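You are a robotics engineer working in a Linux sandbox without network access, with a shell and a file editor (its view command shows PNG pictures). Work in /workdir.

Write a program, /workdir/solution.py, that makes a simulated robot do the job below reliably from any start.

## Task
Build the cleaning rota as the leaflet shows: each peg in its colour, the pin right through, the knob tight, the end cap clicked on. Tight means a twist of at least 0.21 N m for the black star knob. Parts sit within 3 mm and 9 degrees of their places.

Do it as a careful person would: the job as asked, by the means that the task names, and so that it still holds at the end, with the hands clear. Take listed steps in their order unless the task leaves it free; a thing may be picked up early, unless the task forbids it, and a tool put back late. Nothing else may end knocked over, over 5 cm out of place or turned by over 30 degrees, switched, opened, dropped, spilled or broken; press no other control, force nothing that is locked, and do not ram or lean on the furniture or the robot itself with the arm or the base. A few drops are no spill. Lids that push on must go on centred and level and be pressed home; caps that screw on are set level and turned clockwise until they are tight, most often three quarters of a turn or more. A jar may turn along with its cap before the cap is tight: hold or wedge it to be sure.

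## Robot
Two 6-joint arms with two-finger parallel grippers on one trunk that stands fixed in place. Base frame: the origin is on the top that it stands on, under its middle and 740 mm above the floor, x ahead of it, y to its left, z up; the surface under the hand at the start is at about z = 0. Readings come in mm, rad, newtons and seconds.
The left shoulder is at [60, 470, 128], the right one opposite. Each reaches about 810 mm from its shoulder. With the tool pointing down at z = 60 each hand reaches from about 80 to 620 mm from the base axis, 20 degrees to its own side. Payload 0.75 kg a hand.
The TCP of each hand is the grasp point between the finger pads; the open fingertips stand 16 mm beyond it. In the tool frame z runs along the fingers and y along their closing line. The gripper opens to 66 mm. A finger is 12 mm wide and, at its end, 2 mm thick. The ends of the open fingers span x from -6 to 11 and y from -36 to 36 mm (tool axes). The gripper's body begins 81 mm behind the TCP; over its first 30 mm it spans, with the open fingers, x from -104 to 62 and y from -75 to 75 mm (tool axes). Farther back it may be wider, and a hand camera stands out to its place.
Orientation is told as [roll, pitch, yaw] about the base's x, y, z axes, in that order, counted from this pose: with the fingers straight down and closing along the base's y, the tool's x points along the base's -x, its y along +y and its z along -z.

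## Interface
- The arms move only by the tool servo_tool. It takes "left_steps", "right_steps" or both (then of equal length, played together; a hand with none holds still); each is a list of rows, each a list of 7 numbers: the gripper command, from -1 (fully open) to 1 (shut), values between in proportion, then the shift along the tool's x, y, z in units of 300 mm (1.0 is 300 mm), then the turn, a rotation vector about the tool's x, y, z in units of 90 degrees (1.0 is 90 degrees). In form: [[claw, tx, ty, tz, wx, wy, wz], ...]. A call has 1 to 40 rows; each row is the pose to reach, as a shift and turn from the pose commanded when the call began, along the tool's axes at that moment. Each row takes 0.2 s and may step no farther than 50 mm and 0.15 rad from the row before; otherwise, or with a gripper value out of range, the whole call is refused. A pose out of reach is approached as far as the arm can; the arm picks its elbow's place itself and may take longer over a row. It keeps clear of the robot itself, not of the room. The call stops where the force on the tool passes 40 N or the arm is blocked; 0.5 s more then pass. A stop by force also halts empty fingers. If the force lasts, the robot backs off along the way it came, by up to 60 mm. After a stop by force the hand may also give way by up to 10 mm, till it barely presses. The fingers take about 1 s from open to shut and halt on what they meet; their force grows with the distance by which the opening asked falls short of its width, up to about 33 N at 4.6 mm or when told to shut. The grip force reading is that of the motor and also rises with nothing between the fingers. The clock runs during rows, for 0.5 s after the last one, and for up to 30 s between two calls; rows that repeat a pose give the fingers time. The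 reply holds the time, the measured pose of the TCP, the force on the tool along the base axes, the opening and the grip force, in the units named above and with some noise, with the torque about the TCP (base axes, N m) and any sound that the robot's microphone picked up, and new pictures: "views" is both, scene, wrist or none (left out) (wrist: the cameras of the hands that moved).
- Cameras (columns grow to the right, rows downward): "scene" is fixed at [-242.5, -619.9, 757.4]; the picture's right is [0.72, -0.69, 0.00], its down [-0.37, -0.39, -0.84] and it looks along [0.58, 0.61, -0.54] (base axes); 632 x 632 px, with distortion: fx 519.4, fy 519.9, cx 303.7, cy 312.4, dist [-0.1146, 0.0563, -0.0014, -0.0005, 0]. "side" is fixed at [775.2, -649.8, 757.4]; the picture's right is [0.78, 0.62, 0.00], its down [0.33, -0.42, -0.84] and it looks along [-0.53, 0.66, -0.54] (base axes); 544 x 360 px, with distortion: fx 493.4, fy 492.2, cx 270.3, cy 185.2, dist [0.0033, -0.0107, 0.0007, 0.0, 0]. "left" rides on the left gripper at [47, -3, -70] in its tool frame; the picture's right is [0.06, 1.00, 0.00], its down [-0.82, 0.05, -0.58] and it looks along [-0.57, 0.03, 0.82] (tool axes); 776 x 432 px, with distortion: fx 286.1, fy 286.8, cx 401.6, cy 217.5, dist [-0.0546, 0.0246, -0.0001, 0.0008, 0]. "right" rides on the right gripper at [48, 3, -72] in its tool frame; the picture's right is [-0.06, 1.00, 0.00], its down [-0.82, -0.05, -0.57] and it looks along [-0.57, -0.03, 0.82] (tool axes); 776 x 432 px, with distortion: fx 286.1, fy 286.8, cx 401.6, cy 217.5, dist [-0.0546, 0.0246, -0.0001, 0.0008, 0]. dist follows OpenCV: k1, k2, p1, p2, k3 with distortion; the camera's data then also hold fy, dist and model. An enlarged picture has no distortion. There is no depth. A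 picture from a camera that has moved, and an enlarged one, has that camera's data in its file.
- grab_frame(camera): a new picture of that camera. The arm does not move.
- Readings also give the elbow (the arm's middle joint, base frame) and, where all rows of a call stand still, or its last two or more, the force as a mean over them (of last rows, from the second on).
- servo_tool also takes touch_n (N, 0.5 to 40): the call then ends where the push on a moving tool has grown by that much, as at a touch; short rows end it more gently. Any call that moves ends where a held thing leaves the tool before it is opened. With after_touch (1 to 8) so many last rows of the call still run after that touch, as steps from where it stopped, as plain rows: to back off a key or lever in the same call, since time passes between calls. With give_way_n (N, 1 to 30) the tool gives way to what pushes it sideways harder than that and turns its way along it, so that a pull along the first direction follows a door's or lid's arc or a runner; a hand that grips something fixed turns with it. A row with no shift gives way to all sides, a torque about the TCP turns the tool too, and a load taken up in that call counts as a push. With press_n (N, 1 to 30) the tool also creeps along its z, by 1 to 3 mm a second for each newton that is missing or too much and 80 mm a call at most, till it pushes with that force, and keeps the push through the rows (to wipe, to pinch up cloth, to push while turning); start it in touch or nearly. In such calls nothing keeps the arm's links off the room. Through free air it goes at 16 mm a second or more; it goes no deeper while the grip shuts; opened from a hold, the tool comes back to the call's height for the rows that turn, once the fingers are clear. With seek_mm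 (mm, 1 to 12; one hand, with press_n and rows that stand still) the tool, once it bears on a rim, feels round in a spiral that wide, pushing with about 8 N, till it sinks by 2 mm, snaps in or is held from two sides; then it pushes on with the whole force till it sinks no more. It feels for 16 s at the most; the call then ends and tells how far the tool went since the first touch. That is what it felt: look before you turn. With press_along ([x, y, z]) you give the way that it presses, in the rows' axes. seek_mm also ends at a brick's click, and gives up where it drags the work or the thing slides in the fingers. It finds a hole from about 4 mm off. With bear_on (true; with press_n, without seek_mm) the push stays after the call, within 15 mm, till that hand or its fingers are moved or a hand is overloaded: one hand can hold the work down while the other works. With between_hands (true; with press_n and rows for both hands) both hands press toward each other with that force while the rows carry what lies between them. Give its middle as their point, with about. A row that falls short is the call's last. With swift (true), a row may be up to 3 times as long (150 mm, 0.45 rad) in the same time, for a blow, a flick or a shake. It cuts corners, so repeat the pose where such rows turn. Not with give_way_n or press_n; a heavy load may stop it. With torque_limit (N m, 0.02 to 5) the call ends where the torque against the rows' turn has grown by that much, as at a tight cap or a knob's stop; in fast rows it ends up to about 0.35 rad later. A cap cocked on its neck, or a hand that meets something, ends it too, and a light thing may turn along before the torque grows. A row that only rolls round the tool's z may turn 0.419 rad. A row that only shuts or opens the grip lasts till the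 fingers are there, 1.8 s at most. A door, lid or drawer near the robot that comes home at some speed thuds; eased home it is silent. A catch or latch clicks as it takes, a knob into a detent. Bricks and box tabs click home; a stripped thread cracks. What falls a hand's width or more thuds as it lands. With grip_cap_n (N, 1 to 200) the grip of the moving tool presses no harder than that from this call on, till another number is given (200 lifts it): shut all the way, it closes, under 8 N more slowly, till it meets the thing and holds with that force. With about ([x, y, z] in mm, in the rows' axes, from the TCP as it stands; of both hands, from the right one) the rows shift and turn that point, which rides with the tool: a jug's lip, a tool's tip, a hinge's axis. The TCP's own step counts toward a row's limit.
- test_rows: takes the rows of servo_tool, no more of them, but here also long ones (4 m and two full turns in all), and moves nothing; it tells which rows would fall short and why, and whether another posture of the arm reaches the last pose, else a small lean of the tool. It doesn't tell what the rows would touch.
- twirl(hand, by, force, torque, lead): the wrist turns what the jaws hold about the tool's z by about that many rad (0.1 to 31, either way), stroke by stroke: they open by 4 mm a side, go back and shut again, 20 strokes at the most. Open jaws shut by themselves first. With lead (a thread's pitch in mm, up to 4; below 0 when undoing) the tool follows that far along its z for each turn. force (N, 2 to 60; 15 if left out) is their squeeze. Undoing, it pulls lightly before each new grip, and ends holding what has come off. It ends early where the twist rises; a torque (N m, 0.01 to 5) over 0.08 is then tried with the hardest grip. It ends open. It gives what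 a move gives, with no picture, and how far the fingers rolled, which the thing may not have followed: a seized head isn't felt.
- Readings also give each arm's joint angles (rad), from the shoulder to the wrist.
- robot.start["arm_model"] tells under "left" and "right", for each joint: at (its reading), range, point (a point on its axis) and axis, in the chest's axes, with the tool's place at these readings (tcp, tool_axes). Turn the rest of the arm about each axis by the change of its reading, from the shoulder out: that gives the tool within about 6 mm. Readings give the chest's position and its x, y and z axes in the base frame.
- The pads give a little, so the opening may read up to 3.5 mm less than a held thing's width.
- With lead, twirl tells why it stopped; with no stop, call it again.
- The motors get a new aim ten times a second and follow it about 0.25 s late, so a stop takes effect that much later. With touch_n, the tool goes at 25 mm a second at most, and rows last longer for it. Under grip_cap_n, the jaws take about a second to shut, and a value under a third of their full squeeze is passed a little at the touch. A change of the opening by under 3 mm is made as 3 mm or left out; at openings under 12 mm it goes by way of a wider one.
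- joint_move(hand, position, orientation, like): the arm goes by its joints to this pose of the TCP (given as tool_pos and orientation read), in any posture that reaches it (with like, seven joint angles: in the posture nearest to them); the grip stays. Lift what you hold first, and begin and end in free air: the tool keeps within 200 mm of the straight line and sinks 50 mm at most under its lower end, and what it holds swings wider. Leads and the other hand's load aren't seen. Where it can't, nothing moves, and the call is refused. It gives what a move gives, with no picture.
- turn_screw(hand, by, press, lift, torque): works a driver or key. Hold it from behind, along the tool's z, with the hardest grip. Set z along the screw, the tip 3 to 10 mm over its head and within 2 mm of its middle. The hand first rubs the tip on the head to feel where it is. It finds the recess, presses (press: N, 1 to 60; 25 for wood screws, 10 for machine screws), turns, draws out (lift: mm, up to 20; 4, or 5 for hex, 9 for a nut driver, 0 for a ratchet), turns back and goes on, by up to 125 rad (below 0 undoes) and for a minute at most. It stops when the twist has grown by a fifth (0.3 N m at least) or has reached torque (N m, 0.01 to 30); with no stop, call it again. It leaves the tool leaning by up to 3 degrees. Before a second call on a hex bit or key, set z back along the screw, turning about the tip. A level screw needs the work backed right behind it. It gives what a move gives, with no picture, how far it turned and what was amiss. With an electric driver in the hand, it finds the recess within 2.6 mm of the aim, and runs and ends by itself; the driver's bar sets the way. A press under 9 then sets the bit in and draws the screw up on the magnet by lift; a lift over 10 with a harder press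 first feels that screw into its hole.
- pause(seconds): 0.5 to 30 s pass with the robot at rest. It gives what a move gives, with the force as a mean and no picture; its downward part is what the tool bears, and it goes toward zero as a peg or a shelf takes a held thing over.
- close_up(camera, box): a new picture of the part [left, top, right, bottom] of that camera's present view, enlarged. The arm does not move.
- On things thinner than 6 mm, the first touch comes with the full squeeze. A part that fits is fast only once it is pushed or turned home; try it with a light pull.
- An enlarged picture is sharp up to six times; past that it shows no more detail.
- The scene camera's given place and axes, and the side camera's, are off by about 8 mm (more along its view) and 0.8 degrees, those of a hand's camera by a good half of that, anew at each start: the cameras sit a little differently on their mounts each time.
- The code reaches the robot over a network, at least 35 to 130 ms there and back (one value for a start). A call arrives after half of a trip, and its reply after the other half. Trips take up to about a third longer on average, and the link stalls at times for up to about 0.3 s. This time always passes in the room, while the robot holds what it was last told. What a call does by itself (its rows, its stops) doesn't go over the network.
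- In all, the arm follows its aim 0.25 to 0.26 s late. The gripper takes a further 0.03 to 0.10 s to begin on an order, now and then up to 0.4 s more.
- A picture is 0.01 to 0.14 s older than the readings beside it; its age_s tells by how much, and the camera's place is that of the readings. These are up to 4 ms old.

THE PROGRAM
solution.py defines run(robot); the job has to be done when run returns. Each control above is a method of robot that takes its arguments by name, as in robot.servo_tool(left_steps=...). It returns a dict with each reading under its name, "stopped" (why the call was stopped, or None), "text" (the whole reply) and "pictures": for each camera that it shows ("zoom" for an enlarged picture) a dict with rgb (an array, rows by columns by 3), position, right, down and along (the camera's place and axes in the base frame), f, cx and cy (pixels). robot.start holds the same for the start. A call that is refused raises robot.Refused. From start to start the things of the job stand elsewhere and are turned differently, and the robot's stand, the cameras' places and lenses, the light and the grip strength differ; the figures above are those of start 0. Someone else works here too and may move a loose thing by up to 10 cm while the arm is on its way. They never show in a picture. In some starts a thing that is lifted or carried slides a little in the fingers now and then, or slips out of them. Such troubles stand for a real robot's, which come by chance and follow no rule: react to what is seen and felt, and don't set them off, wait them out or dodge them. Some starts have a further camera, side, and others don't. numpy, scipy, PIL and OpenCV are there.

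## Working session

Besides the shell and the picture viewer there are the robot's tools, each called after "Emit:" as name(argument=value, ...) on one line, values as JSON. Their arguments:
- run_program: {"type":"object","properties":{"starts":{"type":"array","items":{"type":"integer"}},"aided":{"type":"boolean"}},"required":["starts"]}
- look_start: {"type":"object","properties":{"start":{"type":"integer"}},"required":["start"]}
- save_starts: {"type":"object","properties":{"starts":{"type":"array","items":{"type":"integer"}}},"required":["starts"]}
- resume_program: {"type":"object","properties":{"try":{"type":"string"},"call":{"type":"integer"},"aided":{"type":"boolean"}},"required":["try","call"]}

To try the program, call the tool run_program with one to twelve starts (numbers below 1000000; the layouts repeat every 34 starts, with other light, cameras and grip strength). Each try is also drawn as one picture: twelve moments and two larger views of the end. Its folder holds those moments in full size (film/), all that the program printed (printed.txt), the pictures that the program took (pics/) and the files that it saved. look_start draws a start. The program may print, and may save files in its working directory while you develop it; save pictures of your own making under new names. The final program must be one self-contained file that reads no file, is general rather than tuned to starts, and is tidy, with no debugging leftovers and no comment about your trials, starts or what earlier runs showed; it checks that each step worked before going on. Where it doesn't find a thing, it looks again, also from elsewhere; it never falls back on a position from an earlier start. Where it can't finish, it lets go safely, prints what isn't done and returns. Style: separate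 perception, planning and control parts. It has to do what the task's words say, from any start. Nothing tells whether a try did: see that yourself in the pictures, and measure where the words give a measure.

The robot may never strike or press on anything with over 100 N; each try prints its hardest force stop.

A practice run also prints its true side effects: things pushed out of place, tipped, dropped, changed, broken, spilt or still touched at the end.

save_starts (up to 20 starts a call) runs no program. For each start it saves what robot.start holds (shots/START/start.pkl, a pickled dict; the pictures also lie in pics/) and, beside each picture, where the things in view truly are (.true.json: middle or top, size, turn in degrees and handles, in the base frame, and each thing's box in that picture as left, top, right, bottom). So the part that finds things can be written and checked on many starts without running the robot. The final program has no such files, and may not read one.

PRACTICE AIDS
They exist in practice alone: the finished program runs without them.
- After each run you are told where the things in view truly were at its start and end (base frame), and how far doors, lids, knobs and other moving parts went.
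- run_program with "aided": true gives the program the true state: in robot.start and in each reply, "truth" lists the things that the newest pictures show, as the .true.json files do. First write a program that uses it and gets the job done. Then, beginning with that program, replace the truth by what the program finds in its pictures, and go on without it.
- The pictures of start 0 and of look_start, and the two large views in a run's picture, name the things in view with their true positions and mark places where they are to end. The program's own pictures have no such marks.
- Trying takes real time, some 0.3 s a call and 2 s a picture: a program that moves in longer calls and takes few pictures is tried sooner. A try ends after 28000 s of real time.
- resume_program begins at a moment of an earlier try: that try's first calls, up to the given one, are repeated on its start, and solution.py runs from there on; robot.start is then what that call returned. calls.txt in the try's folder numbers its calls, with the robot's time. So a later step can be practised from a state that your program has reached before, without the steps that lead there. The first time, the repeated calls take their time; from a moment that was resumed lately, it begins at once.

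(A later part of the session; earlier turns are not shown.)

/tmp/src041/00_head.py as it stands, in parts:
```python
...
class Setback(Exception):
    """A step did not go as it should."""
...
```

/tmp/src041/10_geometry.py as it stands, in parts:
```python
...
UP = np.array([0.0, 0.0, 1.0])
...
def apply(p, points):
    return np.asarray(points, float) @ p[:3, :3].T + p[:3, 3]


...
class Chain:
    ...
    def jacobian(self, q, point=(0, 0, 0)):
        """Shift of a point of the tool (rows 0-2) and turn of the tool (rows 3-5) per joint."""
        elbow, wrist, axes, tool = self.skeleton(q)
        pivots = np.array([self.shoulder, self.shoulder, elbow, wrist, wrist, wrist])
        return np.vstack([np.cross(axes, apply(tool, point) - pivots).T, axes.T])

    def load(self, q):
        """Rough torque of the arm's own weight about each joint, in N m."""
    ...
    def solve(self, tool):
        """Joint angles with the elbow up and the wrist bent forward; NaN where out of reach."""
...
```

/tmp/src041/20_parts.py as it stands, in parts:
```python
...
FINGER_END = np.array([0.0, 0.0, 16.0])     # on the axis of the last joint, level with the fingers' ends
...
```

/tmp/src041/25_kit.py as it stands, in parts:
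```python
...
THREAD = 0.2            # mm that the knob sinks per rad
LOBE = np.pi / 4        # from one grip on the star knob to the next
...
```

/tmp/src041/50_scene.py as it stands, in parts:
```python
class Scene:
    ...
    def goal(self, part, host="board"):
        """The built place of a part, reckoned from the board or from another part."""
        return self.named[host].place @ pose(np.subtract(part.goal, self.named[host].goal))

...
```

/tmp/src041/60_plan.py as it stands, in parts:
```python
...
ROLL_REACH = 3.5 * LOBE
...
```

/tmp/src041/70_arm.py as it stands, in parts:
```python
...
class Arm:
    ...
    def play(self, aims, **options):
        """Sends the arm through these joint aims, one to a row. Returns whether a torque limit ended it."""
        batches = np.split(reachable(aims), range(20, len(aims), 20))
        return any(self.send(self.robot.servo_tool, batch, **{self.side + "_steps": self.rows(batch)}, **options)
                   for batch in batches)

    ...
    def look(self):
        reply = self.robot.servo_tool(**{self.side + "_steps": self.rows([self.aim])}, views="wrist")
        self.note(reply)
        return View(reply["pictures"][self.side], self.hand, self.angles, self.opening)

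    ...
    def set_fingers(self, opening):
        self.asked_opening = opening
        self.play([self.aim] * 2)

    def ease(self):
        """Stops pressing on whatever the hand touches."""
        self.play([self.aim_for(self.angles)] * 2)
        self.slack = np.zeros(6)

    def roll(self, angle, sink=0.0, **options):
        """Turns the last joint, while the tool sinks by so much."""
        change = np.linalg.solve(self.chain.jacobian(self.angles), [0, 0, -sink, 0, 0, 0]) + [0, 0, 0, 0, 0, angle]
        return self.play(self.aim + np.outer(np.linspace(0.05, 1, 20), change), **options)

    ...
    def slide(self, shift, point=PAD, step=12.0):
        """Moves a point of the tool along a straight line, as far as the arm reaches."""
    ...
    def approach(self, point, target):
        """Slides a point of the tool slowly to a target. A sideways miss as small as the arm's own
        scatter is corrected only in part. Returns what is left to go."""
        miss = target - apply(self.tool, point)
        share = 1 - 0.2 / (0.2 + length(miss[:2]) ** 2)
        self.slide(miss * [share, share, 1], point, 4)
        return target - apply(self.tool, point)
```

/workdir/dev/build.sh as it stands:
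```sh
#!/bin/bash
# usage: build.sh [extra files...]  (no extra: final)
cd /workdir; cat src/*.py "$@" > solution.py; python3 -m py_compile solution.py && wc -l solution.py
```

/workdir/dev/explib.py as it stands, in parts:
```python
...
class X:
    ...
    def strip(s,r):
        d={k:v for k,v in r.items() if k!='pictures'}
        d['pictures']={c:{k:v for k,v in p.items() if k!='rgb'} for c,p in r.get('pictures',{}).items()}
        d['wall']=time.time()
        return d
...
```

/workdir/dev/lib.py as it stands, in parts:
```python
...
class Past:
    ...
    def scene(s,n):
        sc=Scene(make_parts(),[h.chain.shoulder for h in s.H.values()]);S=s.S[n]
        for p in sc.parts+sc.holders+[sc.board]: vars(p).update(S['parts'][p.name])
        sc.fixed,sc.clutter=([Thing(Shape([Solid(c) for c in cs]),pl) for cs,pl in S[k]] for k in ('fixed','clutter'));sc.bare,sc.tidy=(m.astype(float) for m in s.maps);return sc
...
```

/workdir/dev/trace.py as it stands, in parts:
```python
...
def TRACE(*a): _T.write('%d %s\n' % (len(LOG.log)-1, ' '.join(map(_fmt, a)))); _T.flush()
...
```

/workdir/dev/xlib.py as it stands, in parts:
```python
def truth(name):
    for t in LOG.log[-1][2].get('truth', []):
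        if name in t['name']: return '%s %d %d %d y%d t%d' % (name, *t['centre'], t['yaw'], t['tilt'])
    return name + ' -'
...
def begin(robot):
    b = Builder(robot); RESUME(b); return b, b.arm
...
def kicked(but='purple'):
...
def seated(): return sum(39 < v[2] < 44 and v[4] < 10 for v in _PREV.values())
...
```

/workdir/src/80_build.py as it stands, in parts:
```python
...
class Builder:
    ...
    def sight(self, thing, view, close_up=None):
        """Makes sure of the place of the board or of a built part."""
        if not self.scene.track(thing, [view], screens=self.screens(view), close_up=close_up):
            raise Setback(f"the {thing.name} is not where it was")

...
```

```bash
cd /workdir; grep twist runs/041_start60/trace.txt | cut -c1-220; echo; grep twist runs/040_start31/trace.txt | cut -c1-220; echo; grep twist runs/041_start47/trace.txt | cut -c1-220; cat dev/trace.py
```

```text
747   twist 5.5 False 5.5 0.05 27.0 [0.4 -0.2 2.2] [-0.8 1.3 5.3] knob 288 190 96 y-173 t0 board 279 195 55 y59 t0
757   twist 5.5 False 5.5 0.05 28.1 [-0.5 0 0.4] [0.5 -1.2 0.2] knob 288 191 95 y-130 t0 board 279 196 55 y59 t0
767   twist 5.5 False 5.5 0.02 27.3 [-0.6 0 -0.8] [2.4 -4.1 1.8] knob 287 191 94 y-89 t0 board 279 196 55 y59 t0
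777   twist 5.5 False 5.5 0.01 26.8 [-0.2 -0.2 0.7] [2.9 -3.7 0.5] knob 287 191 92 y-48 t0 board 279 196 55 y59 t0
787   twist 5.5 False 5.4 0.06 26.8 [1.3 -1.6 1.9] [1.5 -1.4 0.8] knob 287 192 91 y-4 t0 board 278 197 55 y59 t0
797   twist 5.5 False 5.4 0.03 26.8 [0.6 -0.5 0.9] [-1.8 2.4 -0.6] knob 287 192 90 y41 t0 board 278 197 55 y59 t0
807   twist 5.5 True 4.5 -0.19 26.8 [0.4 -0.2 0.8] [3.9 -2.6 4.4] knob 287 193 89 y140 t0 board 278 198 55 y59 t0
817   twist 0.6 True 0.8 -0.04 26.8 [-0.1 -0.6 1.6] [3.3 -3.9 3.4] knob 287 193 89 y129 t0 board 278 198 55 y59 t0
827   twist 0.5 True 0.0 -0.16 26.8 [0.0 0.8 -0.9] [3.5 -3.5 3.4] knob 287 193 89 y128 t0 board 278 198 55 y59 t0
1198   twist 5.5 True 0.1 -0.45 26.8 [-0.4 1.5 0.8] [3.8 -4.1 2.2] knob 287 193 89 y121 t0 board 278 198 55 y59 t0
1207   twist 0.6 True 0.1 -0.03 26.8 [-0.3 0.2 0.1] [3.2 -3.8 3.9] knob 287 193 89 y121 t0 board 278 198 55 y59 t0
1216   twist 0.5 True 0.1 -0.11 26.8 [-0.1 -0.6 0.6] [2.9 -3.1 2.5] knob 287 193 89 y121 t0 board 278 198 55 y59 t0

818   twist 5.5 False 5.5 0.06 26.8 [-0.4 0.5 0.4] [1.6 -4.3 3.2] knob 273 74 96 y69 t0 board 273 84 55 y1 t0
828   twist 5.5 False 5.5 0.07 26.6 [0.2 -0.3 2.1] [2.4 -6.2 -0.6] knob 273 74 95 y115 t0 board 273 84 55 y1 t0
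838   twist 5.5 False 5.5 0.09 26.6 [0.4 0 1.1] [3.5 -4.5 -0.8] knob 273 74 94 y162 t0 board 273 84 55 y1 t0
848   twist 5.5 False 5.5 0.01 26.6 [2.1 -1.9 2.8] [3.4 -6.7 6.8] knob 272 76 93 y-153 t0 board 272 86 55 y1 t0
858   twist 5.5 False 5.5 0.06 26.6 [0.6 -0.5 3.2] [-0.8 2.0 -0.8] knob 272 76 91 y-107 t0 board 272 86 55 y1 t0
868   twist 5.5 False 5.4 0.09 26.8 [1.7 -1.6 1.6] [0.0 1.2 0.1] knob 271 77 90 y-61 t0 board 271 87 55 y1 t0
878   twist 5.5 True 5.0 -0.28 26.8 [0.2 -0.1 1.3] [1.2 -0.9 -0.4] knob 271 77 89 y10 t0 board 270 87 55 y1 t0
888   twist 0.6 True 0.4 -0.03 26.8 [0.6 1.5 -0.9] [0.9 -0.2 0.1] knob 271 77 89 y4 t0 board 270 87 55 y1 t0
897   twist 0.5 True 0.4 -0.08 26.8 [0.0 0.1 -0.5] [-0.1 0.3 1.2] knob 271 77 89 y3 t0 board 270 87 55 y1 t0
1314   twist 5.5 True 0.1 -0.15 27.1 [0.5 1.9 1.3] [0.9 -0.3 -3.7] knob 270 77 89 y17 t0 board 270 87 55 y1 t0
1323   twist 0.6 True 0.4 -0.01 26.8 [-0.2 -0.3 0.1] [0.2 -1.7 1.0] knob 270 77 89 y4 t0 board 270 87 55 y1 t0
1332   twist 0.5 True 0.4 -0.09 26.8 [0.2 0.7 0] [1.1 -1.3 0.2] knob 270 77 89 y4 t0 board 270 87 55 y1 t0

771   twist 5.5 False 5.5 0.05 25.2 [-0.6 0.1 2.1] [1.3 -0.2 6.4] knob 330 148 96 y-50 t0 board 340 147 55 y-91 t0
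781   twist 5.5 False 5.5 0.04 26.7 [-0.8 0.2 0.9] [3.2 -4.3 0.9] knob 330 148 95 y-4 t0 board 340 148 55 y-91 t0
791   twist 5.5 False 5.5 0.09 26.7 [0.8 -0.4 1.0] [3.7 -4.7 0.9] knob 330 148 94 y41 t0 board 340 148 55 y-91 t0
801   twist 5.5 False 5.5 0.04 26.7 [0.7 -0.3 1.9] [3.5 -5.0 3.7] knob 330 148 92 y87 t0 board 340 148 55 y-91 t0
811   twist 5.5 False 5.5 0.05 26.7 [-0.1 0.2 0.7] [1.8 -0.3 0.5] knob 330 148 91 y133 t0 board 340 148 55 y-91 t0
821   twist 5.5 False 5.4 0.02 26.7 [-0.2 0.1 1.3] [4.7 -3.8 2.7] knob 330 148 90 y178 t0 board 340 148 55 y-91 t0
831   twist 5.5 True 4.9 -0.31 27.0 [0.2 -0.1 1.2] [-1.8 3.2 -0.4] knob 330 148 89 y-106 t0 board 340 148 55 y-91 t0
841   twist 0.6 True 0.2 -0.06 26.7 [0.1 -0.8 0.6] [-3.4 3.1 0.3] knob 330 148 89 y-107 t0 board 340 148 55 y-91 t0
850   twist 0.5 True 0.2 -0.21 26.7 [0.2 0.3 0.3] [-1.9 3.3 -1.1] knob 330 148 89 y-107 t0 board 340 148 55 y-91 t0

import pickle as _pk, time as _tm, traceback as _tb, os as _os, resource as _rs
from PIL import Image as _Im
TAG = ['']
_T = open('trace.txt', 'w'); _N = [0]; _ST = {}; _FITS = []
def _draw(fit, v, size=256):
    m = apply(fit.place, fit.shape.middle); c = v.project(m); r = min(330, max(20, 1.5*fit.shape.radius*v.focal[0]/max(v.depth(m), 30))); k = size/2/r
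    c = np.clip(c, [r*.5, r*.5], v.size-r*.5)
    im = cv2.warpAffine(v.rgb, np.array([[k, 0, size/2-k*c[0]], [0, k, size/2-k*c[1]]]), (size, size), flags=cv2.INTER_CUBIC)
    for p in v.project(Outline(fit.shape, fit.place, v, fit.screens).points): cv2.circle(im, tuple(int(a) for a in np.rint((p-c)*k+size/2)), 0 if k < 1.5 else 1, (255, 0, 255), -1)
    return im
def _fmt(a):
    if isinstance(a, Fit):
        _N[0] += 1
        if a.views:
            im = _draw(a, a.views[-1]); cv2.putText(im, '%d %.2f' % (_N[0], a.score), (3, 14), 0, 0.5, (0, 255, 255)); _FITS.append((_N[0], cv2.imencode('.jpg', im)[1], a.guess, a.place, [getattr(v, 'call', 0) for v in a.views]))
        return '#%d s%.2f v%.2f' % (_N[0], a.score, a.seen)
    if isinstance(a, (float, np.floating)): return '%.1f' % a
    if isinstance(a, np.ndarray): return '['+' '.join('%.1f' % x for x in a.ravel()).replace('-0.0', '0').replace(' 0.0', ' 0')+']'
    return str(a)
def TRACE(*a): _T.write('%d %s\n' % (len(LOG.log)-1, ' '.join(map(_fmt, a)))); _T.flush()
def _plain(th): return [s.corners for s in th.shape.solids], th.place
def STATE(b):
    sc = b.scene
    _ST[len(LOG.log)-1] = _pk.loads(_pk.dumps(dict(call=len(LOG.log)-1, arm=b.arms.index(b.arm),
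        arms=[dict(aim=a.aim, slack=a.slack, asked_opening=a.asked_opening) for a in b.arms],
        load=b.load and (b.held.name, b.load.place), hands=[(h.errors, getattr(h, 'table', None)) for h in b.hands],
        parts={p.name: {k: v for k, v in vars(p).items() if k in ('place', 'score', 'built', 'done', 'handled', 'refuted', 'setbacks')} for p in sc.parts+sc.holders+[sc.board]},
        fixed=[_plain(t) for t in sc.fixed], clutter=[_plain(t) for t in sc.clutter])))
    _ST['maps'] = sc.bare, sc.tidy
    return 't%.0f cpu%.0f' % (b.arm.reply['t'], _tm.process_time())
def RESUME(b):
    if _RES is None: return False
    S, maps = _RES['state'], _RES['maps']; sc = b.scene
    for a, d, (e, t) in zip(b.arms, S['arms'], S['hands']): a.note(LOG.now); vars(a).update(d); a.hand.adjust(e); a.hand.table = t
    b.arm = b.arms[S['arm']]
    for p in sc.parts+sc.holders+[sc.board]: vars(p).update(S['parts'][p.name])
    sc.fixed, sc.clutter = ([Thing(Shape([Solid(c) for c in cs]), pl) for cs, pl in S[k]] for k in ('fixed', 'clutter'))
    if S.get('load'): b.held = sc.named[S['load'][0]]; b.load = Thing(b.held.shape, S['load'][1]); b.span = b.held.width
    b.calibrated = True; b.surveys = 1
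    if not _RES.get('survey'):
        def skip():
            del b.survey, b.free_hand
            if b.held: b.insert(b.held)
        b.survey = skip; b.free_hand = lambda: None
    sc.foreign = Votes.footprint([t.shape.corners for t in sc.clutter if t.middle[1] < -120])
    sc.bare, sc.tidy = (m.astype(float) for m in maps)
    return True
_B = []; _bi = Builder.__init__
def _binit(s, *a): _bi(s, *a); _B.append(s)
Builder.__init__ = _binit
_vi = View.__init__
def _vinit(s, *a): _vi(s, *a); s.call = len(LOG.log)-1
View.__init__ = _vinit
class _Log:
    def __init__(s, robot):
        s._r = robot; s.now = s.start = robot.start; s.Refused = robot.Refused
        if _RES: s.start = _RES['start']
        s.log = [('start', {}, s._strip(s.start), '')]
    def _strip(s, r):
        d = {k: v for k, v in r.items() if k != 'pictures'}
        d['pictures'] = {c: {k: v for k, v in p.items() if k != 'rgb'} for c, p in r.get('pictures', {}).items()}
        d['wall'] = _tm.time(); d['cpu'] = _tm.process_time()
        return d
    def __getattr__(s, name):
        f = getattr(s._r, name)
        def g(**kw):
            if _B: STATE(_B[0])
            r = f(**kw); s.log.append((name, kw, s._strip(r), TAG[0]))
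            for k in r:
                if 'sound' in k or 'hear' in k: TRACE('SOUND', r[k])
            return r
        return g
_run = run
def run(robot):
    global LOG, _RES
    _RES = None
    if robot.start['t'] > 1:
        import base64, zlib
        _RES = _pk.loads(zlib.decompress(base64.b64decode(_RESUME[min(_RESUME, key=lambda k: length(np.subtract(k, [*robot.start["left_tool_pos"], *robot.start["right_tool_pos"], robot.start["t"]])))])))
    LOG = _Log(robot)
    try: _run(LOG)
    except Exception: print(_tb.format_exc()[-400:]); TRACE('CRASH', _tb.format_exc())
    finally:
        TRACE('END cpu %.0f mem %d' % (_tm.process_time(), _rs.getrusage(0).ru_maxrss/1024))
        _pk.dump(LOG.log, open('log.pkl', 'wb')); _ST['maps'] = [m.astype(np.float16) for m in _ST['maps']]; _pk.dump(_ST, open('state.pkl', 'wb')); _pk.dump(_FITS, open('fits.pkl', 'wb'))
```

```bash
cd /workdir/dev; cat ev.py; python3 ev.py 041_start60 040_start31 2>&1 | cut -c1-1500
```

```text
import sys,pickle,re,numpy as np
def short(n):
    w=n.split();return w[0] if 'room' in n else w[-1]
for run in sys.argv[1:]:
    L=pickle.load(open(f'/workdir/runs/{run}/log.pkl','rb'));T={}
    for l in open(f'/workdir/runs/{run}/trace.txt'):
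        m=re.match(r'(\d+) ([A-Z].*)',l)
        if m: T.setdefault(int(m[1]),[]).append(m[2])
    last={};cur='';print('==',run,end='');prev=''
    for n,(name,kw,r,tag) in enumerate(L):
        o=[]
        for t in r.get('truth',[]):
            k=short(t['name']);v=np.r_[t['centre'],t['yaw'],t['tilt']]
            if k in last and k!=cur:
                d=v-last[k][1];d[3]=(d[3]+180)%360-180
                if abs(d[:3]).max()>(2.5 if k in('disc','board') else 5) or (k in('disc','board') and abs(d[3])>1.5): o.append('%s(%d) %s'%(k,n-last[k][0],' '.join('%d'%x for x in d)))
                elif k in('disc','board'): last[k]=(n,last[k][1]);continue
            last[k]=(n,v)
        if o:
            h='right' if 'right_steps' in kw or kw.get('hand')=='right' else 'left'
            print('\n   %d [%s z%.0f w%.0f]'%(n,h[0],r[h+'_tool_pos'][2],r[h+'_width']),'; '.join(o),end='');prev='e'
        for s in T.get(n,[]):
            w=s.split()
            if w[0]=='BALK': print(' B%d'%n,end='')
            elif 'torque grew' in s or s.endswith('snap'): print(' T' if w[0]=='STOP' else ' snap',end='')
            elif w[0] in('SETBACK','STOP','SOUND','CRASH','END') or 'UNCONF' in s:
                print('\n%d %s'%(n,s[:75]),end='');prev='e'
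                if w[0]=='SETBACK': cur=''
            elif w[0]!='SURVEY':
                cur=w[0].lower();w=[x for x in w if x!='PEG']
                if prev=='p' and abs(float(w[2]))<20 and cur not in('knob','plate','cap'): print(' '+cur[:2],end='');continue
                print(('\n' if prev!='p' else ' | ')+'%d %s %s%.0f%s'%(n,cur,w[1][0].upper(),float(w[2]),'>'*('relay' in s)),end='');prev='p'
    print()
== 041_start60
50 spacer L15 di po | 182 pin R-87> | 204 pin L53 wh wh gr gr re bl bl bl ye or pu | 657 collar R37> co | 710 knob L15
   787 [l z100 w27] disc(1) -2 3 0 1 0
   807 [l z100 w27] board(1) -2 3 0 0 0; disc(1) 1 0 0 -2 0; orange(1) 2 -4 8 57 18; blue(1) -25 8 7 -34 90; black(1) 13 -23 6 -129 91 T T
   826 [l z102 w27] orange(1) 0 4 -9 1 -18 T
841 SETBACK knob it is not in its place, or has jolted others out of theirs 
902 black L-37> bl | 960 blue L-154> | 978 blue L87> | 997 blue L53> bl B1046 B1080 B1102 B1126 B1150 T T T | 1222 cap L0 snap | 1264 plate L37
1306 END cpu 204 mem 909
== 040_start31
51 spacer L0 di po | 159 pin R-87> | 180 pin L53 wh wh | 274 green R37
276 SETBACK green peg it is not where it was 
337 green R137> | 360 green L53> gr re re bl bl bl ye or or pu | 734 collar R28 | 779 knob L28
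   868 [l z100 w27] board(1) -2 3 0 0 0; disc(1) -3 4 0 -1 0
   878 [l z100 w27] red(1) -28 23 33 -55 176; purple(1) 18 151 0 -138 110; black(1) -4 4 26 15 19; white(1) -85 57 -13 114 90 T
   879 [l z100 w27] red(1) 31 27 -46 -35 -86; purple(1) -23 174 -30 169 -20; black(1) -43 30 -39 -42 72; white(1) -116 44 -18 -175 0
   880 [l z100 w45] white(1) -53 19 0 0 0 T T
911 SETBACK knob it is not in its place, or has jolted others out of theirs 
971 white L87> | 990 white L53> wh | 1048 black L-37> bl | 1144 red L105> | 1165 red L53> re | 1235 purple L53> pu T T T | 1338 cap L0 snap | 1382 plate R0> | 1403 plate L0 B1452 B1464 B1476 B1488 B1512 B1560 B1575
1577 SETBACK plate it does not go in 
   1578 [l z141 w5] plate(1) -64 -230 60 -63 -2
   1579 [l z60 w5] plate(1) -48 -100 -80 -28 2
   1581 [l z48 w5] plate(1) -5 -1 -12 0 0
   1586 [l z87 w15] plate(1) -14 0 -19 0 70
1646 SETBACK plate it is not to be seen 
1707 SETBACK plate it is not to be seen 
1767 SETBACK plate it is not to be seen 
1826 SETBACK plate it is not to be seen 
1828 END cpu 328 mem 622
```

```bash
cd /workdir/dev; cat lib.py | head -80; cat t119.py
```

```text
import glob,os,sys,time
def TRACE(*a): pass
for f in sorted(glob.glob('/workdir/src/*.py')): exec(compile(open(f).read(),f,'exec'))
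from common import *
np.set_printoptions(precision=2,suppress=True,linewidth=170)
def mkhands(d):
    H={}
    for h in ('left','right'):
        c=Chain(d['arm_model'][h],d['chest position'])
        q=c.read(d[h+'_joint angles'],d[h+'_tool_pos'],d[h+'_orientation']);p=d['pictures'][h]
        H[h]=HandModel(c,inverse(c.forward(q))@pose(p['position'],Rotation.from_matrix(np.c_[p['right'],p['down'],p['along']]).as_matrix()))
    return H
def loadrun(run,tags=None):
    L=pickle.load(open(f'/workdir/runs/{run}/log.pkl','rb'));H=mkhands(L[0][2])
    files={c:sorted(glob.glob(f'/workdir/runs/{run}/pics/*_{c}.png'),key=lambda f:int(os.path.basename(f).split('_')[0])) for c in ('left','right','zoom','scene','side')}
    V=[];last=None
    for c in files:
        k=sum(c in r['pictures'] for _,_,r,_ in L);files[c]=files[c][len(files[c])-k:] if k else []
    for n,(name,kw,r,tag) in enumerate(L):
        if 'left_tool_pos' in r: last=r
        for c,p in r['pictures'].items():
            f=files[c].pop(0) if files[c] else None;h=kw['camera'] if c=='zoom' else c
            if f and h in H and (tags is None or tag in tags) and name!='start':
                q=H[h].chain.read(last[h+'_joint angles'],last[h+'_tool_pos'],last[h+'_orientation'])
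                v=View(dict(p,rgb=np.array(Image.open(f))[...,:3]),H[h],q,last[h+'_width']);v.tag=tag;v.side=h;v.file=f;v.call=n;v.zoom=c=='zoom';v.exposure=.77 if v.zoom else 1;V.append(v)
    return L,H,V
class Past:
    """A finished run: views and state by trace call."""
    def __init__(s,run):
        s.run=run;s.L=pickle.load(open(f'/workdir/runs/{run}/log.pkl','rb'));s.S=pickle.load(open(f'/workdir/runs/{run}/state.pkl','rb'));s.maps=s.S.pop('maps');s.H=mkhands(s.L[0][2])
        for h,(e,t) in zip(s.H.values(),s.S[max(s.S)]['hands']): h.adjust(e);h.table=t
        files={c:sorted(glob.glob(f'/workdir/runs/{run}/pics/*_{c}.png'),key=lambda f:int(os.path.basename(f).split('_')[0])) for c in ('left','right','zoom')}
        for c in files:
            k=sum(c in r['pictures'] for _,_,r,_ in s.L[1:]);files[c]=files[c][len(files[c])-k:] if k else []
        s.pics={};last=None
        for n,(name,kw,r,tag) in list(enumerate(s.L))[1:]:
            if 'left_tool_pos' in r: last=r
            for c,p in r['pictures'].items():
                if c in files: s.pics[n]=(files[c].pop(0),kw['camera'] if c=='zoom' else c,p,last,c=='zoom')
        s.T=[l.split() for l in open(f'/workdir/runs/{run}/trace.txt') if l[:1].isdigit()]
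    def view(s,n):
        f,h,p,r,z=s.pics[n];H=s.H[h]
        v=View(dict(p,rgb=np.array(Image.open(f))[...,:3]),H,H.chain.read(r[h+'_joint angles'],r[h+'_tool_pos'],r[h+'_orientation']),r[h+'_width']);v.call=n;v.exposure=.77 if z else 1;return v
    def scene(s,n):
        sc=Scene(make_parts(),[h.chain.shoulder for h in s.H.values()]);S=s.S[n]
        for p in sc.parts+sc.holders+[sc.board]: vars(p).update(S['parts'][p.name])
        sc.fixed,sc.clutter=([Thing(Shape([Solid(c) for c in cs]),pl) for cs,pl in S[k]] for k in ('fixed','clutter'));sc.bare,sc.tidy=(m.astype(float) for m in s.maps);return sc
def drawfit(fit,v,size=384,zoom=1.3):
    m=apply(fit.place,fit.shape.middle);c=v.project(m);r=min(330,max(20,zoom*fit.shape.radius*v.focal[0]/max(v.depth(m),30)));k=size/2/r
    im=cv2.warpAffine(v.rgb,np.array([[k,0,size/2-k*c[0]],[0,k,size/2-k*c[1]]]),(size,size),flags=cv2.INTER_CUBIC)
    for p in v.project(Outline(fit.shape,fit.place,v,fit.screens).points): cv2.circle(im,tuple(int(a) for a in np.rint((p-c)*k+size/2)),0 if k<1.5 else 1,(255,0,255),-1)
    return im
def surveys(*pats):
    """run[:k] patterns -> (Past, call, views, scene, truth by name)"""
    L=[]
    for pat in pats:
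        pat,_,ks=pat.partition(':')
        L+=[(os.path.basename(os.path.dirname(d)),ks or '0') for d in sorted(glob.glob('/workdir/runs/%s/state.pkl'%pat))]
    k0=os.environ.get('HALF')
    for run,ks in (L if k0 is None else L[int(k0)::2]):
        P=Past(run);sv=[(int(t[0]),int(t[2])) for t in P.T if t[1]=='SURVEY']
        for k,(n,m) in enumerate(sv):
            if ks!='a' and str(k) not in ks: continue
            T={t['name']:t for j in range(n+1) for t in P.L[j][2].get('truth',[])}
            yield P,n,[P.view(j) for j in [j for j in P.pics if j<=n][-m:]],P.scene(min(j for j in P.S if j>=n and P.S[j]['parts']['board']['place'] is not None)),T
def tops(fits,k=2):
    o=[]
    for f in sorted(fits,key=lambda f:-f.score):
        if all(length((f.place-g.place)[:2,3])>25 for g in o): o.append(f)
    return o[:k]
import pickle,glob,re,sys
for f in sorted(sum((glob.glob('/workdir/runs/%s/log.pkl'%p) for p in sys.argv[1:]),[])):
    L=pickle.load(open(f,'rb'));o=[];tot=0;first=None
    def T(n,k):
        for j in range(n,n-12,-1):
            for t in L[j][2].get('truth',[]):
                if k in t['name']: return t['yaw']
        return 0
    for n,(name,kw,r,_) in enumerate(L):
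        if 'torque_limit' in kw:
            h='left' if 'left_steps' in kw else 'right';rel=lambda n:T(n,'knob')-T(n,'board')
            if r['stopped']:
                a=r[h+'_joint angles'][6]-L[n-1][2][h+'_joint angles'][6]
                o.append('%.2f:r%s j%d k%d b%d'%(kw['torque_limit'],(re.findall(r'row (\d+)',r['stopped'])+['?'])[0],abs(a)*57.3,(rel(n-1)-rel(n+2)+20)%360-20,(T(n-1,'board')-T(n+2,'board')+180)%360-180))
            elif kw['torque_limit']>.15: o.append('%.2f:none'%kw['torque_limit'])
    if o: print(f.split('/')[-2][1:3]+'_'+f.split('/')[-2][9:],' | '.join(o))
```

```bash
cd /workdir/dev; cat > t120.py <<'E'
import pickle,glob,re,sys,numpy as np
for f in sorted(sum((glob.glob('/workdir/runs/%s/log.pkl'%p) for p in sys.argv[1:]),[])):
    L=pickle.load(open(f,'rb'))
    def T(n,k,step=-1):
        for j in range(n,n+12*step,step):
            for t in L[j][2].get('truth',[]):
                if k in t['name']: return t
    for n,(name,kw,r,_) in enumerate(L):
        if 'torque_limit' in kw and r['stopped']:
            o=[]
            for k in ('disc','pointer',' pin','collar'):
                s=k.strip()[:3]
                for m,st in ((n-1,-1),(n,1)):
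                    b=T(m,'board',st);t=T(m,k,st)
                    if not t or not b: s+=' -';continue
                    a=np.radians(b['yaw']);d=np.subtract(t['centre'],b['centre']);d[:2]=[np.cos(a)*d[0]+np.sin(a)*d[1],-np.sin(a)*d[0]+np.cos(a)*d[1]+10]
                    s+=' y%.0f t%.0f'%((t['yaw']-b['yaw']+180)%360-180,t['tilt'])
                o.append(s)
            print(f.split('/')[-2][1:3]+'_'+f.split('/')[-2][9:],n,re.findall(r'row (\d+)',r['stopped']),' | '.join(o));break
print(T(n,'disc'))
E
python3 t120.py '037*' '038*' '039*' '040*' '041*'
```

```text
37_14 669 ['20'] dis y0 t0 y0 t0 | poi y0 t2 y0 t0 | pin y12 t1 y12 t0 | col y33 t2 y32 t0
37_15 630 ['20'] dis y0 t0 y0 t0 | poi y2 t2 y2 t0 | pin y109 t1 y109 t0 | col y-15 t2 y-16 t0
37_6 774 ['19'] dis y-1 t0 y-1 t0 | poi y0 t2 y0 t0 | pin y-124 t1 y-124 t0 | col y-43 t2 y-44 t0
37_9 693 ['20'] dis y1 t0 y1 t0 | poi y0 t2 y-1 t0 | pin y-147 t1 y-147 t0 | col y-34 t2 y-35 t0
38_20 680 ['19'] dis y-1 t0 y-1 t0 | poi y0 t2 y-1 t0 | pin y-31 t2 y-32 t0 | col y40 t2 y39 t0
38_22 755 ['20'] dis y1 t0 y0 t0 | poi y0 t2 y-1 t0 | pin y-115 t2 y-116 t0 | col y-54 t2 y-55 t0
38_29 749 ['19'] dis y0 t0 y0 t0 | poi y0 t2 y0 t0 | pin y-167 t2 y-167 t0 | col y-46 t2 y-47 t0
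39_21 660 ['18'] dis y0 t0 y0 t0 | poi y0 t2 y-1 t0 | pin y11 t1 y11 t0 | col y135 t2 y135 t0
39_23 701 ['19'] dis y0 t0 y0 t0 | poi y0 t2 y0 t0 | pin y-10 t2 y-10 t0 | col y-7 t2 y-7 t0
39_24 722 ['18'] dis y0 t0 y0 t0 | poi y0 t2 y0 t0 | pin y-9 t1 y-10 t0 | col y-56 t2 y-56 t0
39_25 674 ['18'] dis y0 t0 y0 t0 | poi y0 t2 y-1 t0 | pin y12 t2 y12 t0 | col y171 t2 y170 t0
39_26 789 ['20'] dis y0 t0 y0 t0 | poi y1 t2 y0 t0 | pin y-149 t1 y-149 t0 | col y42 t2 y41 t0
39_28 943 ['19'] dis y1 t0 y1 t0 | poi y0 t2 y0 t0 | pin y-142 t2 y-142 t0 | col y-167 t2 y-167 t0
39_30 867 ['20'] dis y0 t0 y0 t0 | poi y0 t2 y0 t0 | pin y101 t1 y101 t0 | col y-21 t2 y-21 t0
40_10 925 ['18'] dis y1 t0 y1 t0 | poi y0 t2 y0 t0 | pin y-143 t2 y-143 t0 | col y95 t2 y94 t0
40_11 901 ['20'] dis y1 t0 y1 t0 | poi y0 t2 y-1 t0 | pin y54 t2 y53 t0 | col y-1 t2 y-2 t0
40_12 797 ['18'] dis y0 t0 y-1 t0 | poi y0 t2 y0 t0 | pin y-101 t1 y-102 t0 | col y34 t2 y34 t0
40_18 809 ['20'] dis y1 t0 y1 t0 | poi y1 t2 y0 t0 | pin y-165 t1 y-166 t0 | col y167 t2 y166 t0
40_31 878 ['20'] dis y0 t0 y1 t0 | poi y0 t2 y0 t0 | pin y138 t1 y138 t0 | col y-67 t2 y-67 t0
40_32 723 ['20'] dis y0 t0 y0 t0 | poi y0 t2 y0 t0 | pin y-79 t2 y-79 t0 | col y-87 t2 y-88 t0
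40_33 776 ['18'] dis y0 t0 y0 t0 | poi y0 t2 y-1 t0 | pin y-101 t2 y-101 t0 | col y83 t2 y83 t0
41_36 966 ['18'] dis y0 t0 y0 t0 | poi y0 t2 y0 t0 | pin y-156 t1 y-156 t0 | col y145 t2 y145 t0
41_45 804 ['18'] dis y1 t0 y1 t0 | poi y-1 t2 y-1 t0 | pin y35 t1 y34 t0 | col y14 t2 y14 t0
41_47 831 ['20'] dis y0 t0 y0 t0 | poi y0 t2 y0 t0 | pin y-33 t2 y-34 t0 | col y-105 t2 y-105 t0
41_50 1064 ['20'] dis y-1 t0 y-1 t0 | poi y-5 t2 y-4 t0 | pin y-169 t2 y-167 t0 | col y87 t2 y86 t0
41_53 870 ['18'] dis y0 t0 y0 t0 | poi y-1 t2 y-1 t0 | pin y-154 t1 y-154 t0 | col y66 t2 y66 t0
41_60 807 ['18'] dis y1 t0 y-1 t0 | poi y0 t2 y-2 t0 | pin y-95 t1 y-97 t0 | col y42 t2 y40 t0
41_65 825 ['19'] dis y0 t0 y0 t0 | poi y-1 t2 y-1 t0 | pin y125 t1 y124 t0 | col y-70 t2 y-71 t0
{'name': 'rota disc', 'centre': [273.0, 74.0, 40.0], 'size': [153.0, 153.0, 28.0], 'yaw': 1.0, 'tilt': 0, 'foot_top_z': [26.0, 54.0]}
```

```bash
cd /workdir/dev; python3 t119.py '039*' '040*' '041*' | cut -c1-120; python3 - <<'E'
import pickle
for run,n in (('040_start31',878),('041_start60',807),('041_start47',831)):
    L=pickle.load(open(f'/workdir/runs/{run}/log.pkl','rb'))
    r=L[n][2];print(r['t']-L[n-1][2]['t'],r['stopped'],r.get('heard'),L[n-10][2]['t']-L[n-11][2]['t'])
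E
cat xlib.py; cat resume.py; ls x*.py
```

```text
39_21 0.12:r18 j268 k269 b0 | 0.32:r7 j6 k5 b0 | 0.23:r3 j0 k1 b0
39_23 0.12:r19 j282 k282 b0 | 0.32:r4 j2 k2 b0 | 0.23:r4 j1 k1 b0
39_24 0.12:r18 j262 k263 b0 | 0.32:r11 j13 k13 b0 | 0.23:r4 j1 k0 b0
39_25 0.12:r18 j270 k273 b0 | 0.32:r4 j2 k1 b0 | 0.23:r4 j1 k0 b0
39_26 0.12:r20 j298 k298 b0 | 0.32:r5 j4 k3 b0 | 0.23:r4 j1 k0 b0
39_28 0.12:r19 j290 k291 b0 | 0.32:r9 j12 k10 b0 | 0.23:r4 j1 k0 b0
39_30 0.12:r20 j280 k291 b0 | 0.32:r4 j1 k0 b0 | 0.23:r4 j0 k0 b0
40_10 0.12:r18 j259 k260 b0 | 0.32:r8 j9 k9 b0 | 0.23:r4 j1 k1 b0
40_11 0.12:r20 j296 k297 b0 | 0.32:r8 j8 k5 b0 | 0.23:r4 j0 k0 b0
40_12 0.12:r18 j261 k264 b0 | 0.32:r6 j6 k7 b0 | 0.23:r4 j1 k1 b0
40_18 0.12:r20 j295 k295 b0 | 0.32:r9 j11 k9 b0 | 0.23:r4 j0 k0 b0
40_31 0.12:r20 j288 k289 b0 | 0.32:r7 j8 k6 b0 | 0.23:r4 j0 k1 b0 | 0.12:r2 j3 k-15 b0 | 0.32:r14 j19 k14 b0 | 0.23:r4 j
40_32 0.12:r20 j282 k284 b0 | 0.32:r5 j4 k0 b0 | 0.23:r4 j1 k0 b0
40_33 0.12:r18 j267 k268 b0 | 0.32:r11 j14 k15 b0 | 0.23:r4 j1 k1 b0
41_36 0.12:r18 j269 k270 b0 | 0.32:r8 j9 k8 b0 | 0.23:r3 j0 k0 b0
41_45 0.12:r18 j267 k268 b0 | 0.32:r5 j4 k2 b0 | 0.23:r4 j1 k1 b0
41_47 0.12:r20 j283 k283 b0 | 0.32:r4 j3 k1 b0 | 0.23:r4 j1 k0 b0
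41_50 0.12:r20 j279 k283 b0 | 0.32:r6 j6 k1 b0 | 0.23:r4 j0 k0 b0
41_53 0.12:r18 j269 k271 b0 | 0.32:r9 j12 k10 b0 | 0.23:r4 j1 k1 b0
41_60 0.12:r18 j260 k261 b0 | 0.32:r11 j13 k11 b0 | 0.23:r4 j1 k1 b0 | 0.12:r2 j3 k7 b0 | 0.32:r7 j7 k0 b0 | 0.23:r4 j0 
41_65 0.12:r19 j276 k277 b0 | 0.32:r10 j12 k9 b0 | 0.23:r4 j0 k1 b0
6.2000000000000455 stopped in row 20 (left hand): the torque grew by the amount asked; the commanded pose is now the measured one None 6.600000000000136
6.900000000000091 stopped in row 18 (left hand): the torque grew by the amount asked; the commanded pose is now the measured one None 6.7000000000000455
6.5 stopped in row 20 (left hand): the torque grew by the amount asked; the commanded pose is now the measured one None 7.7000000000000455

def truth(name):
    for t in LOG.log[-1][2].get('truth', []):
        if name in t['name']: return '%s %d %d %d y%d t%d' % (name, *t['centre'], t['yaw'], t['tilt'])
    return name + ' -'
def extra(r): return ' / '.join(l for l in r['text'].split('\n') if not l.startswith(('left_', 'right_', 'chest', 't:', 'left joints')))[:400]
def force(arm): return np.array(arm.reply[arm.side + '_ft_force'])
def begin(robot):
    b = Builder(robot); RESUME(b); return b, b.arm
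_PREV = {}
def kicked(but='purple'):
    o = []
    for t in LOG.log[-1][2].get('truth', []):
        n = t['name'].split()[0]
        if 'room' in t['name'] and n != but:
            v = np.r_[t['centre'], t['yaw'], t['tilt']]
            if n in _PREV and 39 < _PREV[n][2] < 44 and _PREV[n][4] < 10:
                d = v - _PREV[n]; d[3] = (d[3] + 180) % 360 - 180
                if abs(d[:3]).max() > 3 or abs(d[3]) > 3: o.append('%s%s' % (n[:3], '!' if abs(d[:3]).max() > 8 else '%d' % d[3]))
            _PREV[n] = v
    return o
def seated(): return sum(39 < v[2] < 44 and v[4] < 10 for v in _PREV.values())
def watch(*a):
    if k := kicked(): TRACE('KICK', *a, k, truth('disc'), truth('purple'))
    if seated() < 2: raise Setback('gone')
def jmove(arm, aim):
    tool = arm.chain.forward(aim)
    like = np.zeros(7); like[Chain.JOINTS] = aim * arm.chain.sign
    r = arm.robot.joint_move(hand=arm.side, position=tool[:3, 3].tolist(), orientation=Rotation.from_matrix(tool[:3, :3] @ TOOL_DOWN).as_euler('xyz').tolist(), like=like.tolist())
    arm.note(r)
    if r['stopped']: TRACE('STOP', r['stopped'])
    arm.aim, arm.slack = aim, np.clip(arm.slack + (aim - arm.aim) / arm.band(aim), -1, 1)
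def jslide(arm, shift, point):
    band, jacobian = arm.band(arm.angles), arm.chain.jacobian(arm.angles, point)
    per_mm, order = np.linalg.inv(jacobian)[:, :3], np.zeros(3)
    for _ in range(60):
        pull = arm.slack * band + per_mm @ order
        moved = pull - np.clip(pull, -band, band)
        order += 0.7 * (arm.hand.as_read(shift) - jacobian[:3] @ moved)
    jmove(arm, arm.chain.solve(shifted(arm.chain.forward(arm.aim), order)))
def f2(v): return '[' + ' '.join('%.2f' % x for x in v) + ']'
import sys,pickle,zlib,base64
R={}
for a in sys.argv[1:]:
    run,call,*s=a.split(':');call=int(call)
    S=pickle.load(open(f'/workdir/runs/{run}/state.pkl','rb'));maps=S.pop('maps');L=pickle.load(open(f'/workdir/runs/{run}/log.pkl','rb'));r=L[call][2]
    R[(*r['left_tool_pos'],*r['right_tool_pos'],r['t'])]=base64.b64encode(zlib.compress(pickle.dumps(dict(state=S[call],maps=maps,start=L[0][2],survey=bool(s)))))
    print(a,[l.strip() for l in open(f'/workdir/runs/{run}/calls.txt') if l[0].isdigit() and abs(float(l.split()[1])-r['t'])<.06])
open('/workdir/dev/res.py','w').write('_RESUME = %r\n'%R)
xa.py
xb.py
xc.py
xd.py
xe.py
xlib.py
```

```bash
cd /workdir/dev; cat > xf.py <<'E'

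def _run(robot):
    b, arm = begin(robot); arm.look(); kicked('none'); n = 0
    def chk(*a):
        arm.look()
        if k := kicked('none'): TRACE('KICK', *a, k, truth('disc')); print('KICK', *a, k)
        if seated() < 3: raise Setback('gone')
    try:
        for n in range(45):
            a0 = arm.angles[5]
            arm.roll(3.6, THREAD * 3.6, torque_limit=0.12); chk(n, 'A'); t1 = truth('pointer')
            change = np.linalg.solve(arm.chain.jacobian(arm.angles), [0, 0, -THREAD * 2.2, 0, 0, 0]) + [0, 0, 0, 0, 0, 2.2]
            change *= min(1, (ROLL_REACH + 0.2 - arm.angles[5]) / 2.2)
            s = arm.play(arm.aim + np.outer(np.linspace(0.125, 1, 8), change), torque_limit=0.12); chk(n, 'B')
            TRACE('cyc', n, s, arm.angles[5] - a0, t1, truth('pointer'), truth('board'))
            arm.ease(); back = a0 - arm.angles[5]
            arm.roll(back, THREAD * back); chk(n, 'C')
            arm.ease(); arm.set_fingers(45); arm.slide(8 * UP, FINGER_END)
            b.sight(b.scene.board, arm.look())
            for height in (7.5, 5.5, 3.5): arm.approach(FINGER_END, apply(b.scene.goal(b.scene.named['knob']), height * UP))
            arm.set_fingers(0)
    except Setback as e: print(e)
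    print('cycles', n)
E
python3 resume.py 040_start31:877 041_start60:806; cd ..; bash dev/build.sh dev/trace.py dev/xlib.py dev/xf.py dev/res.py
```

```text
040_start31:877 ['877 1533.0 s servo_tool']
041_start60:806 ['806 1233.8 s servo_tool']
2199 solution.py
```

Emit:
resume_program(try="040_start31", call=877, aided=true)

```text
start 31: the program ran to its end; ended at 2201 s after 388 calls; force stops 0; side effects: none; picture: runs/042_start31/film.png
truly, at the start (base frame, mm): rota board middle [273.0, 84.0, 55.0], turned 1.0 degrees; flat spacer middle [467.0, 74.0, 4.0], turned -13.0 degrees; rota disc middle [246.0, 416.0, 14.0], turned 83.0 degrees; red room peg middle [321.0, -178.0, 26.0], turned -90.0 degrees; orange room peg middle [369.0, -132.0, 26.0], turned -90.0 degrees; yellow room peg middle [321.0, -86.0, 26.0], turned -90.0 degrees; green room peg middle [210.0, -254.0, 20.0], turned -30.0 degrees; blue room peg middle [369.0, -178.0, 26.0], turned -90.0 degrees; purple room peg middle [167.0, -120.0, 20.0], turned -101.0 degrees; black room peg middle [369.0, -86.0, 26.0], turned -90.0 degrees; white room peg middle [504.0, -233.0, 20.0], turned -161.0 degrees; red pointer middle [375.0, 291.0, 4.0], turned 159.0 degrees; lock pin middle [508.0, -315.0, 7.0], turned 121.0 degrees; tall collar middle [168.0, -208.0, 10.0], turned 98.0 degrees; title plate middle [441.0, -92.0, 31.0], turned -96.0 degrees; black star knob middle [220.0, -151.0, 8.0], turned -53.0 degrees
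truly, at the end (base frame, mm): rota board middle [255.0, 105.0, 55.0], turned -8.0 degrees; flat spacer middle [253.0, 95.0, 22.0], turned 5.0 degrees; rota disc middle [253.0, 94.0, 40.0], turned -5.0 degrees; red room peg middle [286.0, 116.0, 49.0], turned -4.0 degrees; orange room peg middle [309.0, 112.0, 41.0], turned -46.0 degrees; yellow room peg middle [305.0, 67.0, 41.0], turned -151.0 degrees; green room peg middle [270.0, 40.0, 41.0], turned -107.0 degrees; blue room peg middle [226.0, 43.0, 41.0], turned 126.0 degrees; purple room peg middle [198.0, 77.0, 42.0], turned -107.0 degrees; black room peg middle [91.0, 153.0, 11.0], turned -99.0 degrees; white room peg middle [300.0, 266.0, 11.0], turned 126.0 degrees; red pointer middle [251.0, 70.0, 58.0], turned -7.0 degrees; lock pin middle [250.0, 62.0, 48.0], turned 129.0 degrees; tall collar middle [254.0, 95.0, 73.0], turned -77.0 degrees; title plate middle [441.0, -92.0, 31.0], turned -96.0 degrees; black star knob middle [254.0, 95.0, 90.0], turned -42.0 degrees
KICK 2 B ['red-37', 'ora-28', 'yel26', 'blu-57', 'bla5']
KICK 7 B ['red!', 'ora35', 'yel4', 'gre5', 'blu122', 'pur-74', 'bla!', 'whi!']
KICK 25 B ['ora-61']
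the arm fell short
cycles 25
```

```bash
cd /workdir; ls runs | tail -3
```

```text
041_start60
041_start65
042_start31
```

```bash
cd /workdir; grep -E "cyc|KICK" runs/042_start31/trace.txt | cut -c1-150; python3 - <<'E'
import pickle
L=pickle.load(open('/workdir/runs/042_start31/log.pkl','rb'))
print(L[-1][2]['wall']-L[0][2]['wall'])
import time;print(time.ctime(L[0][2]['wall']))
E
```

```text
5 cyc 0 True 5.1 pointer 271 53 58 y0 t0 pointer 271 53 58 y0 t0 board 270 88 55 y0 t0
20 cyc 1 True 5.3 pointer 270 53 58 y0 t0 pointer 270 53 58 y0 t0 board 270 88 55 y0 t0
35 KICK 2 B ['red-37', 'ora-28', 'yel26', 'blu-57', 'bla5'] disc 269 79 40 y1 t0
35 cyc 2 True 5.3 pointer 270 53 58 y0 t0 pointer 270 54 58 y0 t0 board 270 88 55 y0 t0
50 cyc 3 True 5.4 pointer 270 54 58 y0 t0 pointer 270 54 58 y0 t0 board 270 89 55 y0 t0
65 cyc 4 True 5.3 pointer 268 55 58 y0 t0 pointer 268 55 58 y0 t0 board 268 90 55 y0 t0
80 cyc 5 True 5.5 pointer 268 56 58 y0 t0 pointer 268 56 58 y-1 t0 board 268 91 55 y0 t0
95 cyc 6 True 5.5 pointer 268 56 58 y0 t1 pointer 268 56 58 y-1 t0 board 268 91 55 y0 t0
110 KICK 7 B ['red!', 'ora35', 'yel4', 'gre5', 'blu122', 'pur-74', 'bla!', 'whi!'] disc 265 82 40 y2 t0
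110 cyc 7 True 5.5 pointer 265 58 58 y-1 t1 pointer 266 57 58 y0 t0 board 266 92 55 y-2 t0
125 cyc 8 True 5.5 pointer 265 58 58 y-1 t1 pointer 264 58 58 y-2 t0 board 265 93 55 y-2 t0
140 cyc 9 True 5.4 pointer 264 59 58 y-2 t1 pointer 264 59 58 y-2 t0 board 265 94 55 y-2 t0
155 cyc 10 True 5.5 pointer 263 60 58 y-3 t1 pointer 262 60 58 y-3 t0 board 264 95 55 y-3 t0
170 cyc 11 True 5.5 pointer 261 61 58 y-4 t1 pointer 261 61 58 y-4 t0 board 262 96 55 y-4 t0
185 cyc 12 True 5.4 pointer 260 62 58 y-4 t1 pointer 260 62 58 y-4 t0 board 262 97 55 y-4 t0
200 cyc 13 True 5.5 pointer 260 62 58 y-4 t1 pointer 260 62 58 y-4 t0 board 262 97 55 y-4 t0
215 cyc 14 True 5.5 pointer 257 64 58 y-5 t1 pointer 257 64 58 y-5 t0 board 260 99 55 y-5 t0
230 cyc 15 True 5.3 pointer 257 64 58 y-5 t1 pointer 257 65 58 y-5 t0 board 260 99 55 y-5 t0
245 cyc 16 True 5.6 pointer 257 65 58 y-5 t1 pointer 257 65 58 y-5 t0 board 259 100 55 y-5 t0
260 cyc 17 True 5.3 pointer 256 65 58 y-6 t1 pointer 256 65 58 y-6 t0 board 259 100 55 y-5 t0
275 cyc 18 True 5.5 pointer 256 66 58 y-6 t1 pointer 255 66 58 y-6 t0 board 259 101 55 y-6 t0
290 cyc 19 True 5.5 pointer 256 66 58 y-6 t1 pointer 255 66 58 y-6 t0 board 259 101 55 y-6 t0
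305 cyc 20 True 5.5 pointer 254 67 58 y-7 t1 pointer 254 67 58 y-7 t0 board 257 102 55 y-6 t0
320 cyc 21 True 5.5 pointer 253 68 58 y-7 t1 pointer 253 68 58 y-7 t0 board 257 102 55 y-6 t0
335 cyc 22 True 5.5 pointer 252 69 58 y-7 t1 pointer 252 69 58 y-7 t0 board 256 104 55 y-7 t0
350 cyc 23 True 5.7 pointer 252 69 58 y-7 t1 pointer 251 69 58 y-7 t0 board 255 104 55 y-7 t0
365 cyc 24 True 5.5 pointer 251 69 58 y-7 t1 pointer 251 70 58 y-8 t0 board 255 105 55 y-8 t0
380 KICK 25 B ['ora-61'] disc 253 94 40 y-5 t0
380 cyc 25 True 5.4 pointer 251 70 58 y-8 t1 pointer 251 70 58 y-8 t0 board 255 105 55 y-8 t0
2158.015092611313
Fri Jan  1 08:03:23 2027
```

```bash
cd /workdir/dev; cat > xf.py <<'E'

def _run(robot):
    b, arm = begin(robot); arm.look(); kicked('none'); n = 0; t0 = _tm.time()
    def chk(*a):
        if k := kicked('none'): TRACE('KICK', *a, k, truth('disc')); print('KICK', *a, k)
        if seated() < 2: raise Setback('gone')
    def turn(angle, rows, **kw):
        change = np.linalg.solve(arm.chain.jacobian(arm.angles), [0, 0, -THREAD * angle, 0, 0, 0]) + [0, 0, 0, 0, 0, angle]
        return arm.play(arm.aim + np.outer(np.linspace(1 / rows, 1, rows), change), **kw)
    def regrip():
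        arm.set_fingers(45); arm.slide(8 * UP, FINGER_END)
        if lobes := round(arm.angles[5] / LOBE) - 1: turn(-lobes * LOBE, 3 * abs(lobes))
        b.sight(b.scene.board, arm.look())
        for height in (6, 3.5): arm.approach(FINGER_END, apply(b.scene.goal(b.scene.named['knob']), height * UP))
        arm.set_fingers(0); chk(n, 'regrip')
    try:
        turn(3.6, 13); turn(1.9, 20, torque_limit=0.12); chk(n, 'first'); arm.ease()
        for n in range(70):
            if n % 6 == 0: regrip()
            turn(-1.65, 6); chk(n, 'back')
            s = turn(2.2, 8, torque_limit=0.12); chk(n, 'FAST'); a1 = arm.angles[5]
            arm.ease(); chk(n, 'ease')
            turn(-1.65, 6); chk(n, 'back')
            turn(1.1, 4); chk(n, 'PRE')
            s2 = turn(1.0, 18, torque_limit=0.12); chk(n, 'SLOW')
            TRACE('cyc', n, s, s2, '%.2f %.2f' % (a1, arm.angles[5]), truth('disc'), truth('board'), seated())
            arm.ease(); chk(n, 'ease')
            if _tm.time() - t0 > 1800: break
    except Setback as e: print(e)
    print('cycles', n)
E
cd ..; bash dev/build.sh dev/trace.py dev/xlib.py dev/xf.py dev/res.py
```

```text
2206 solution.py
```

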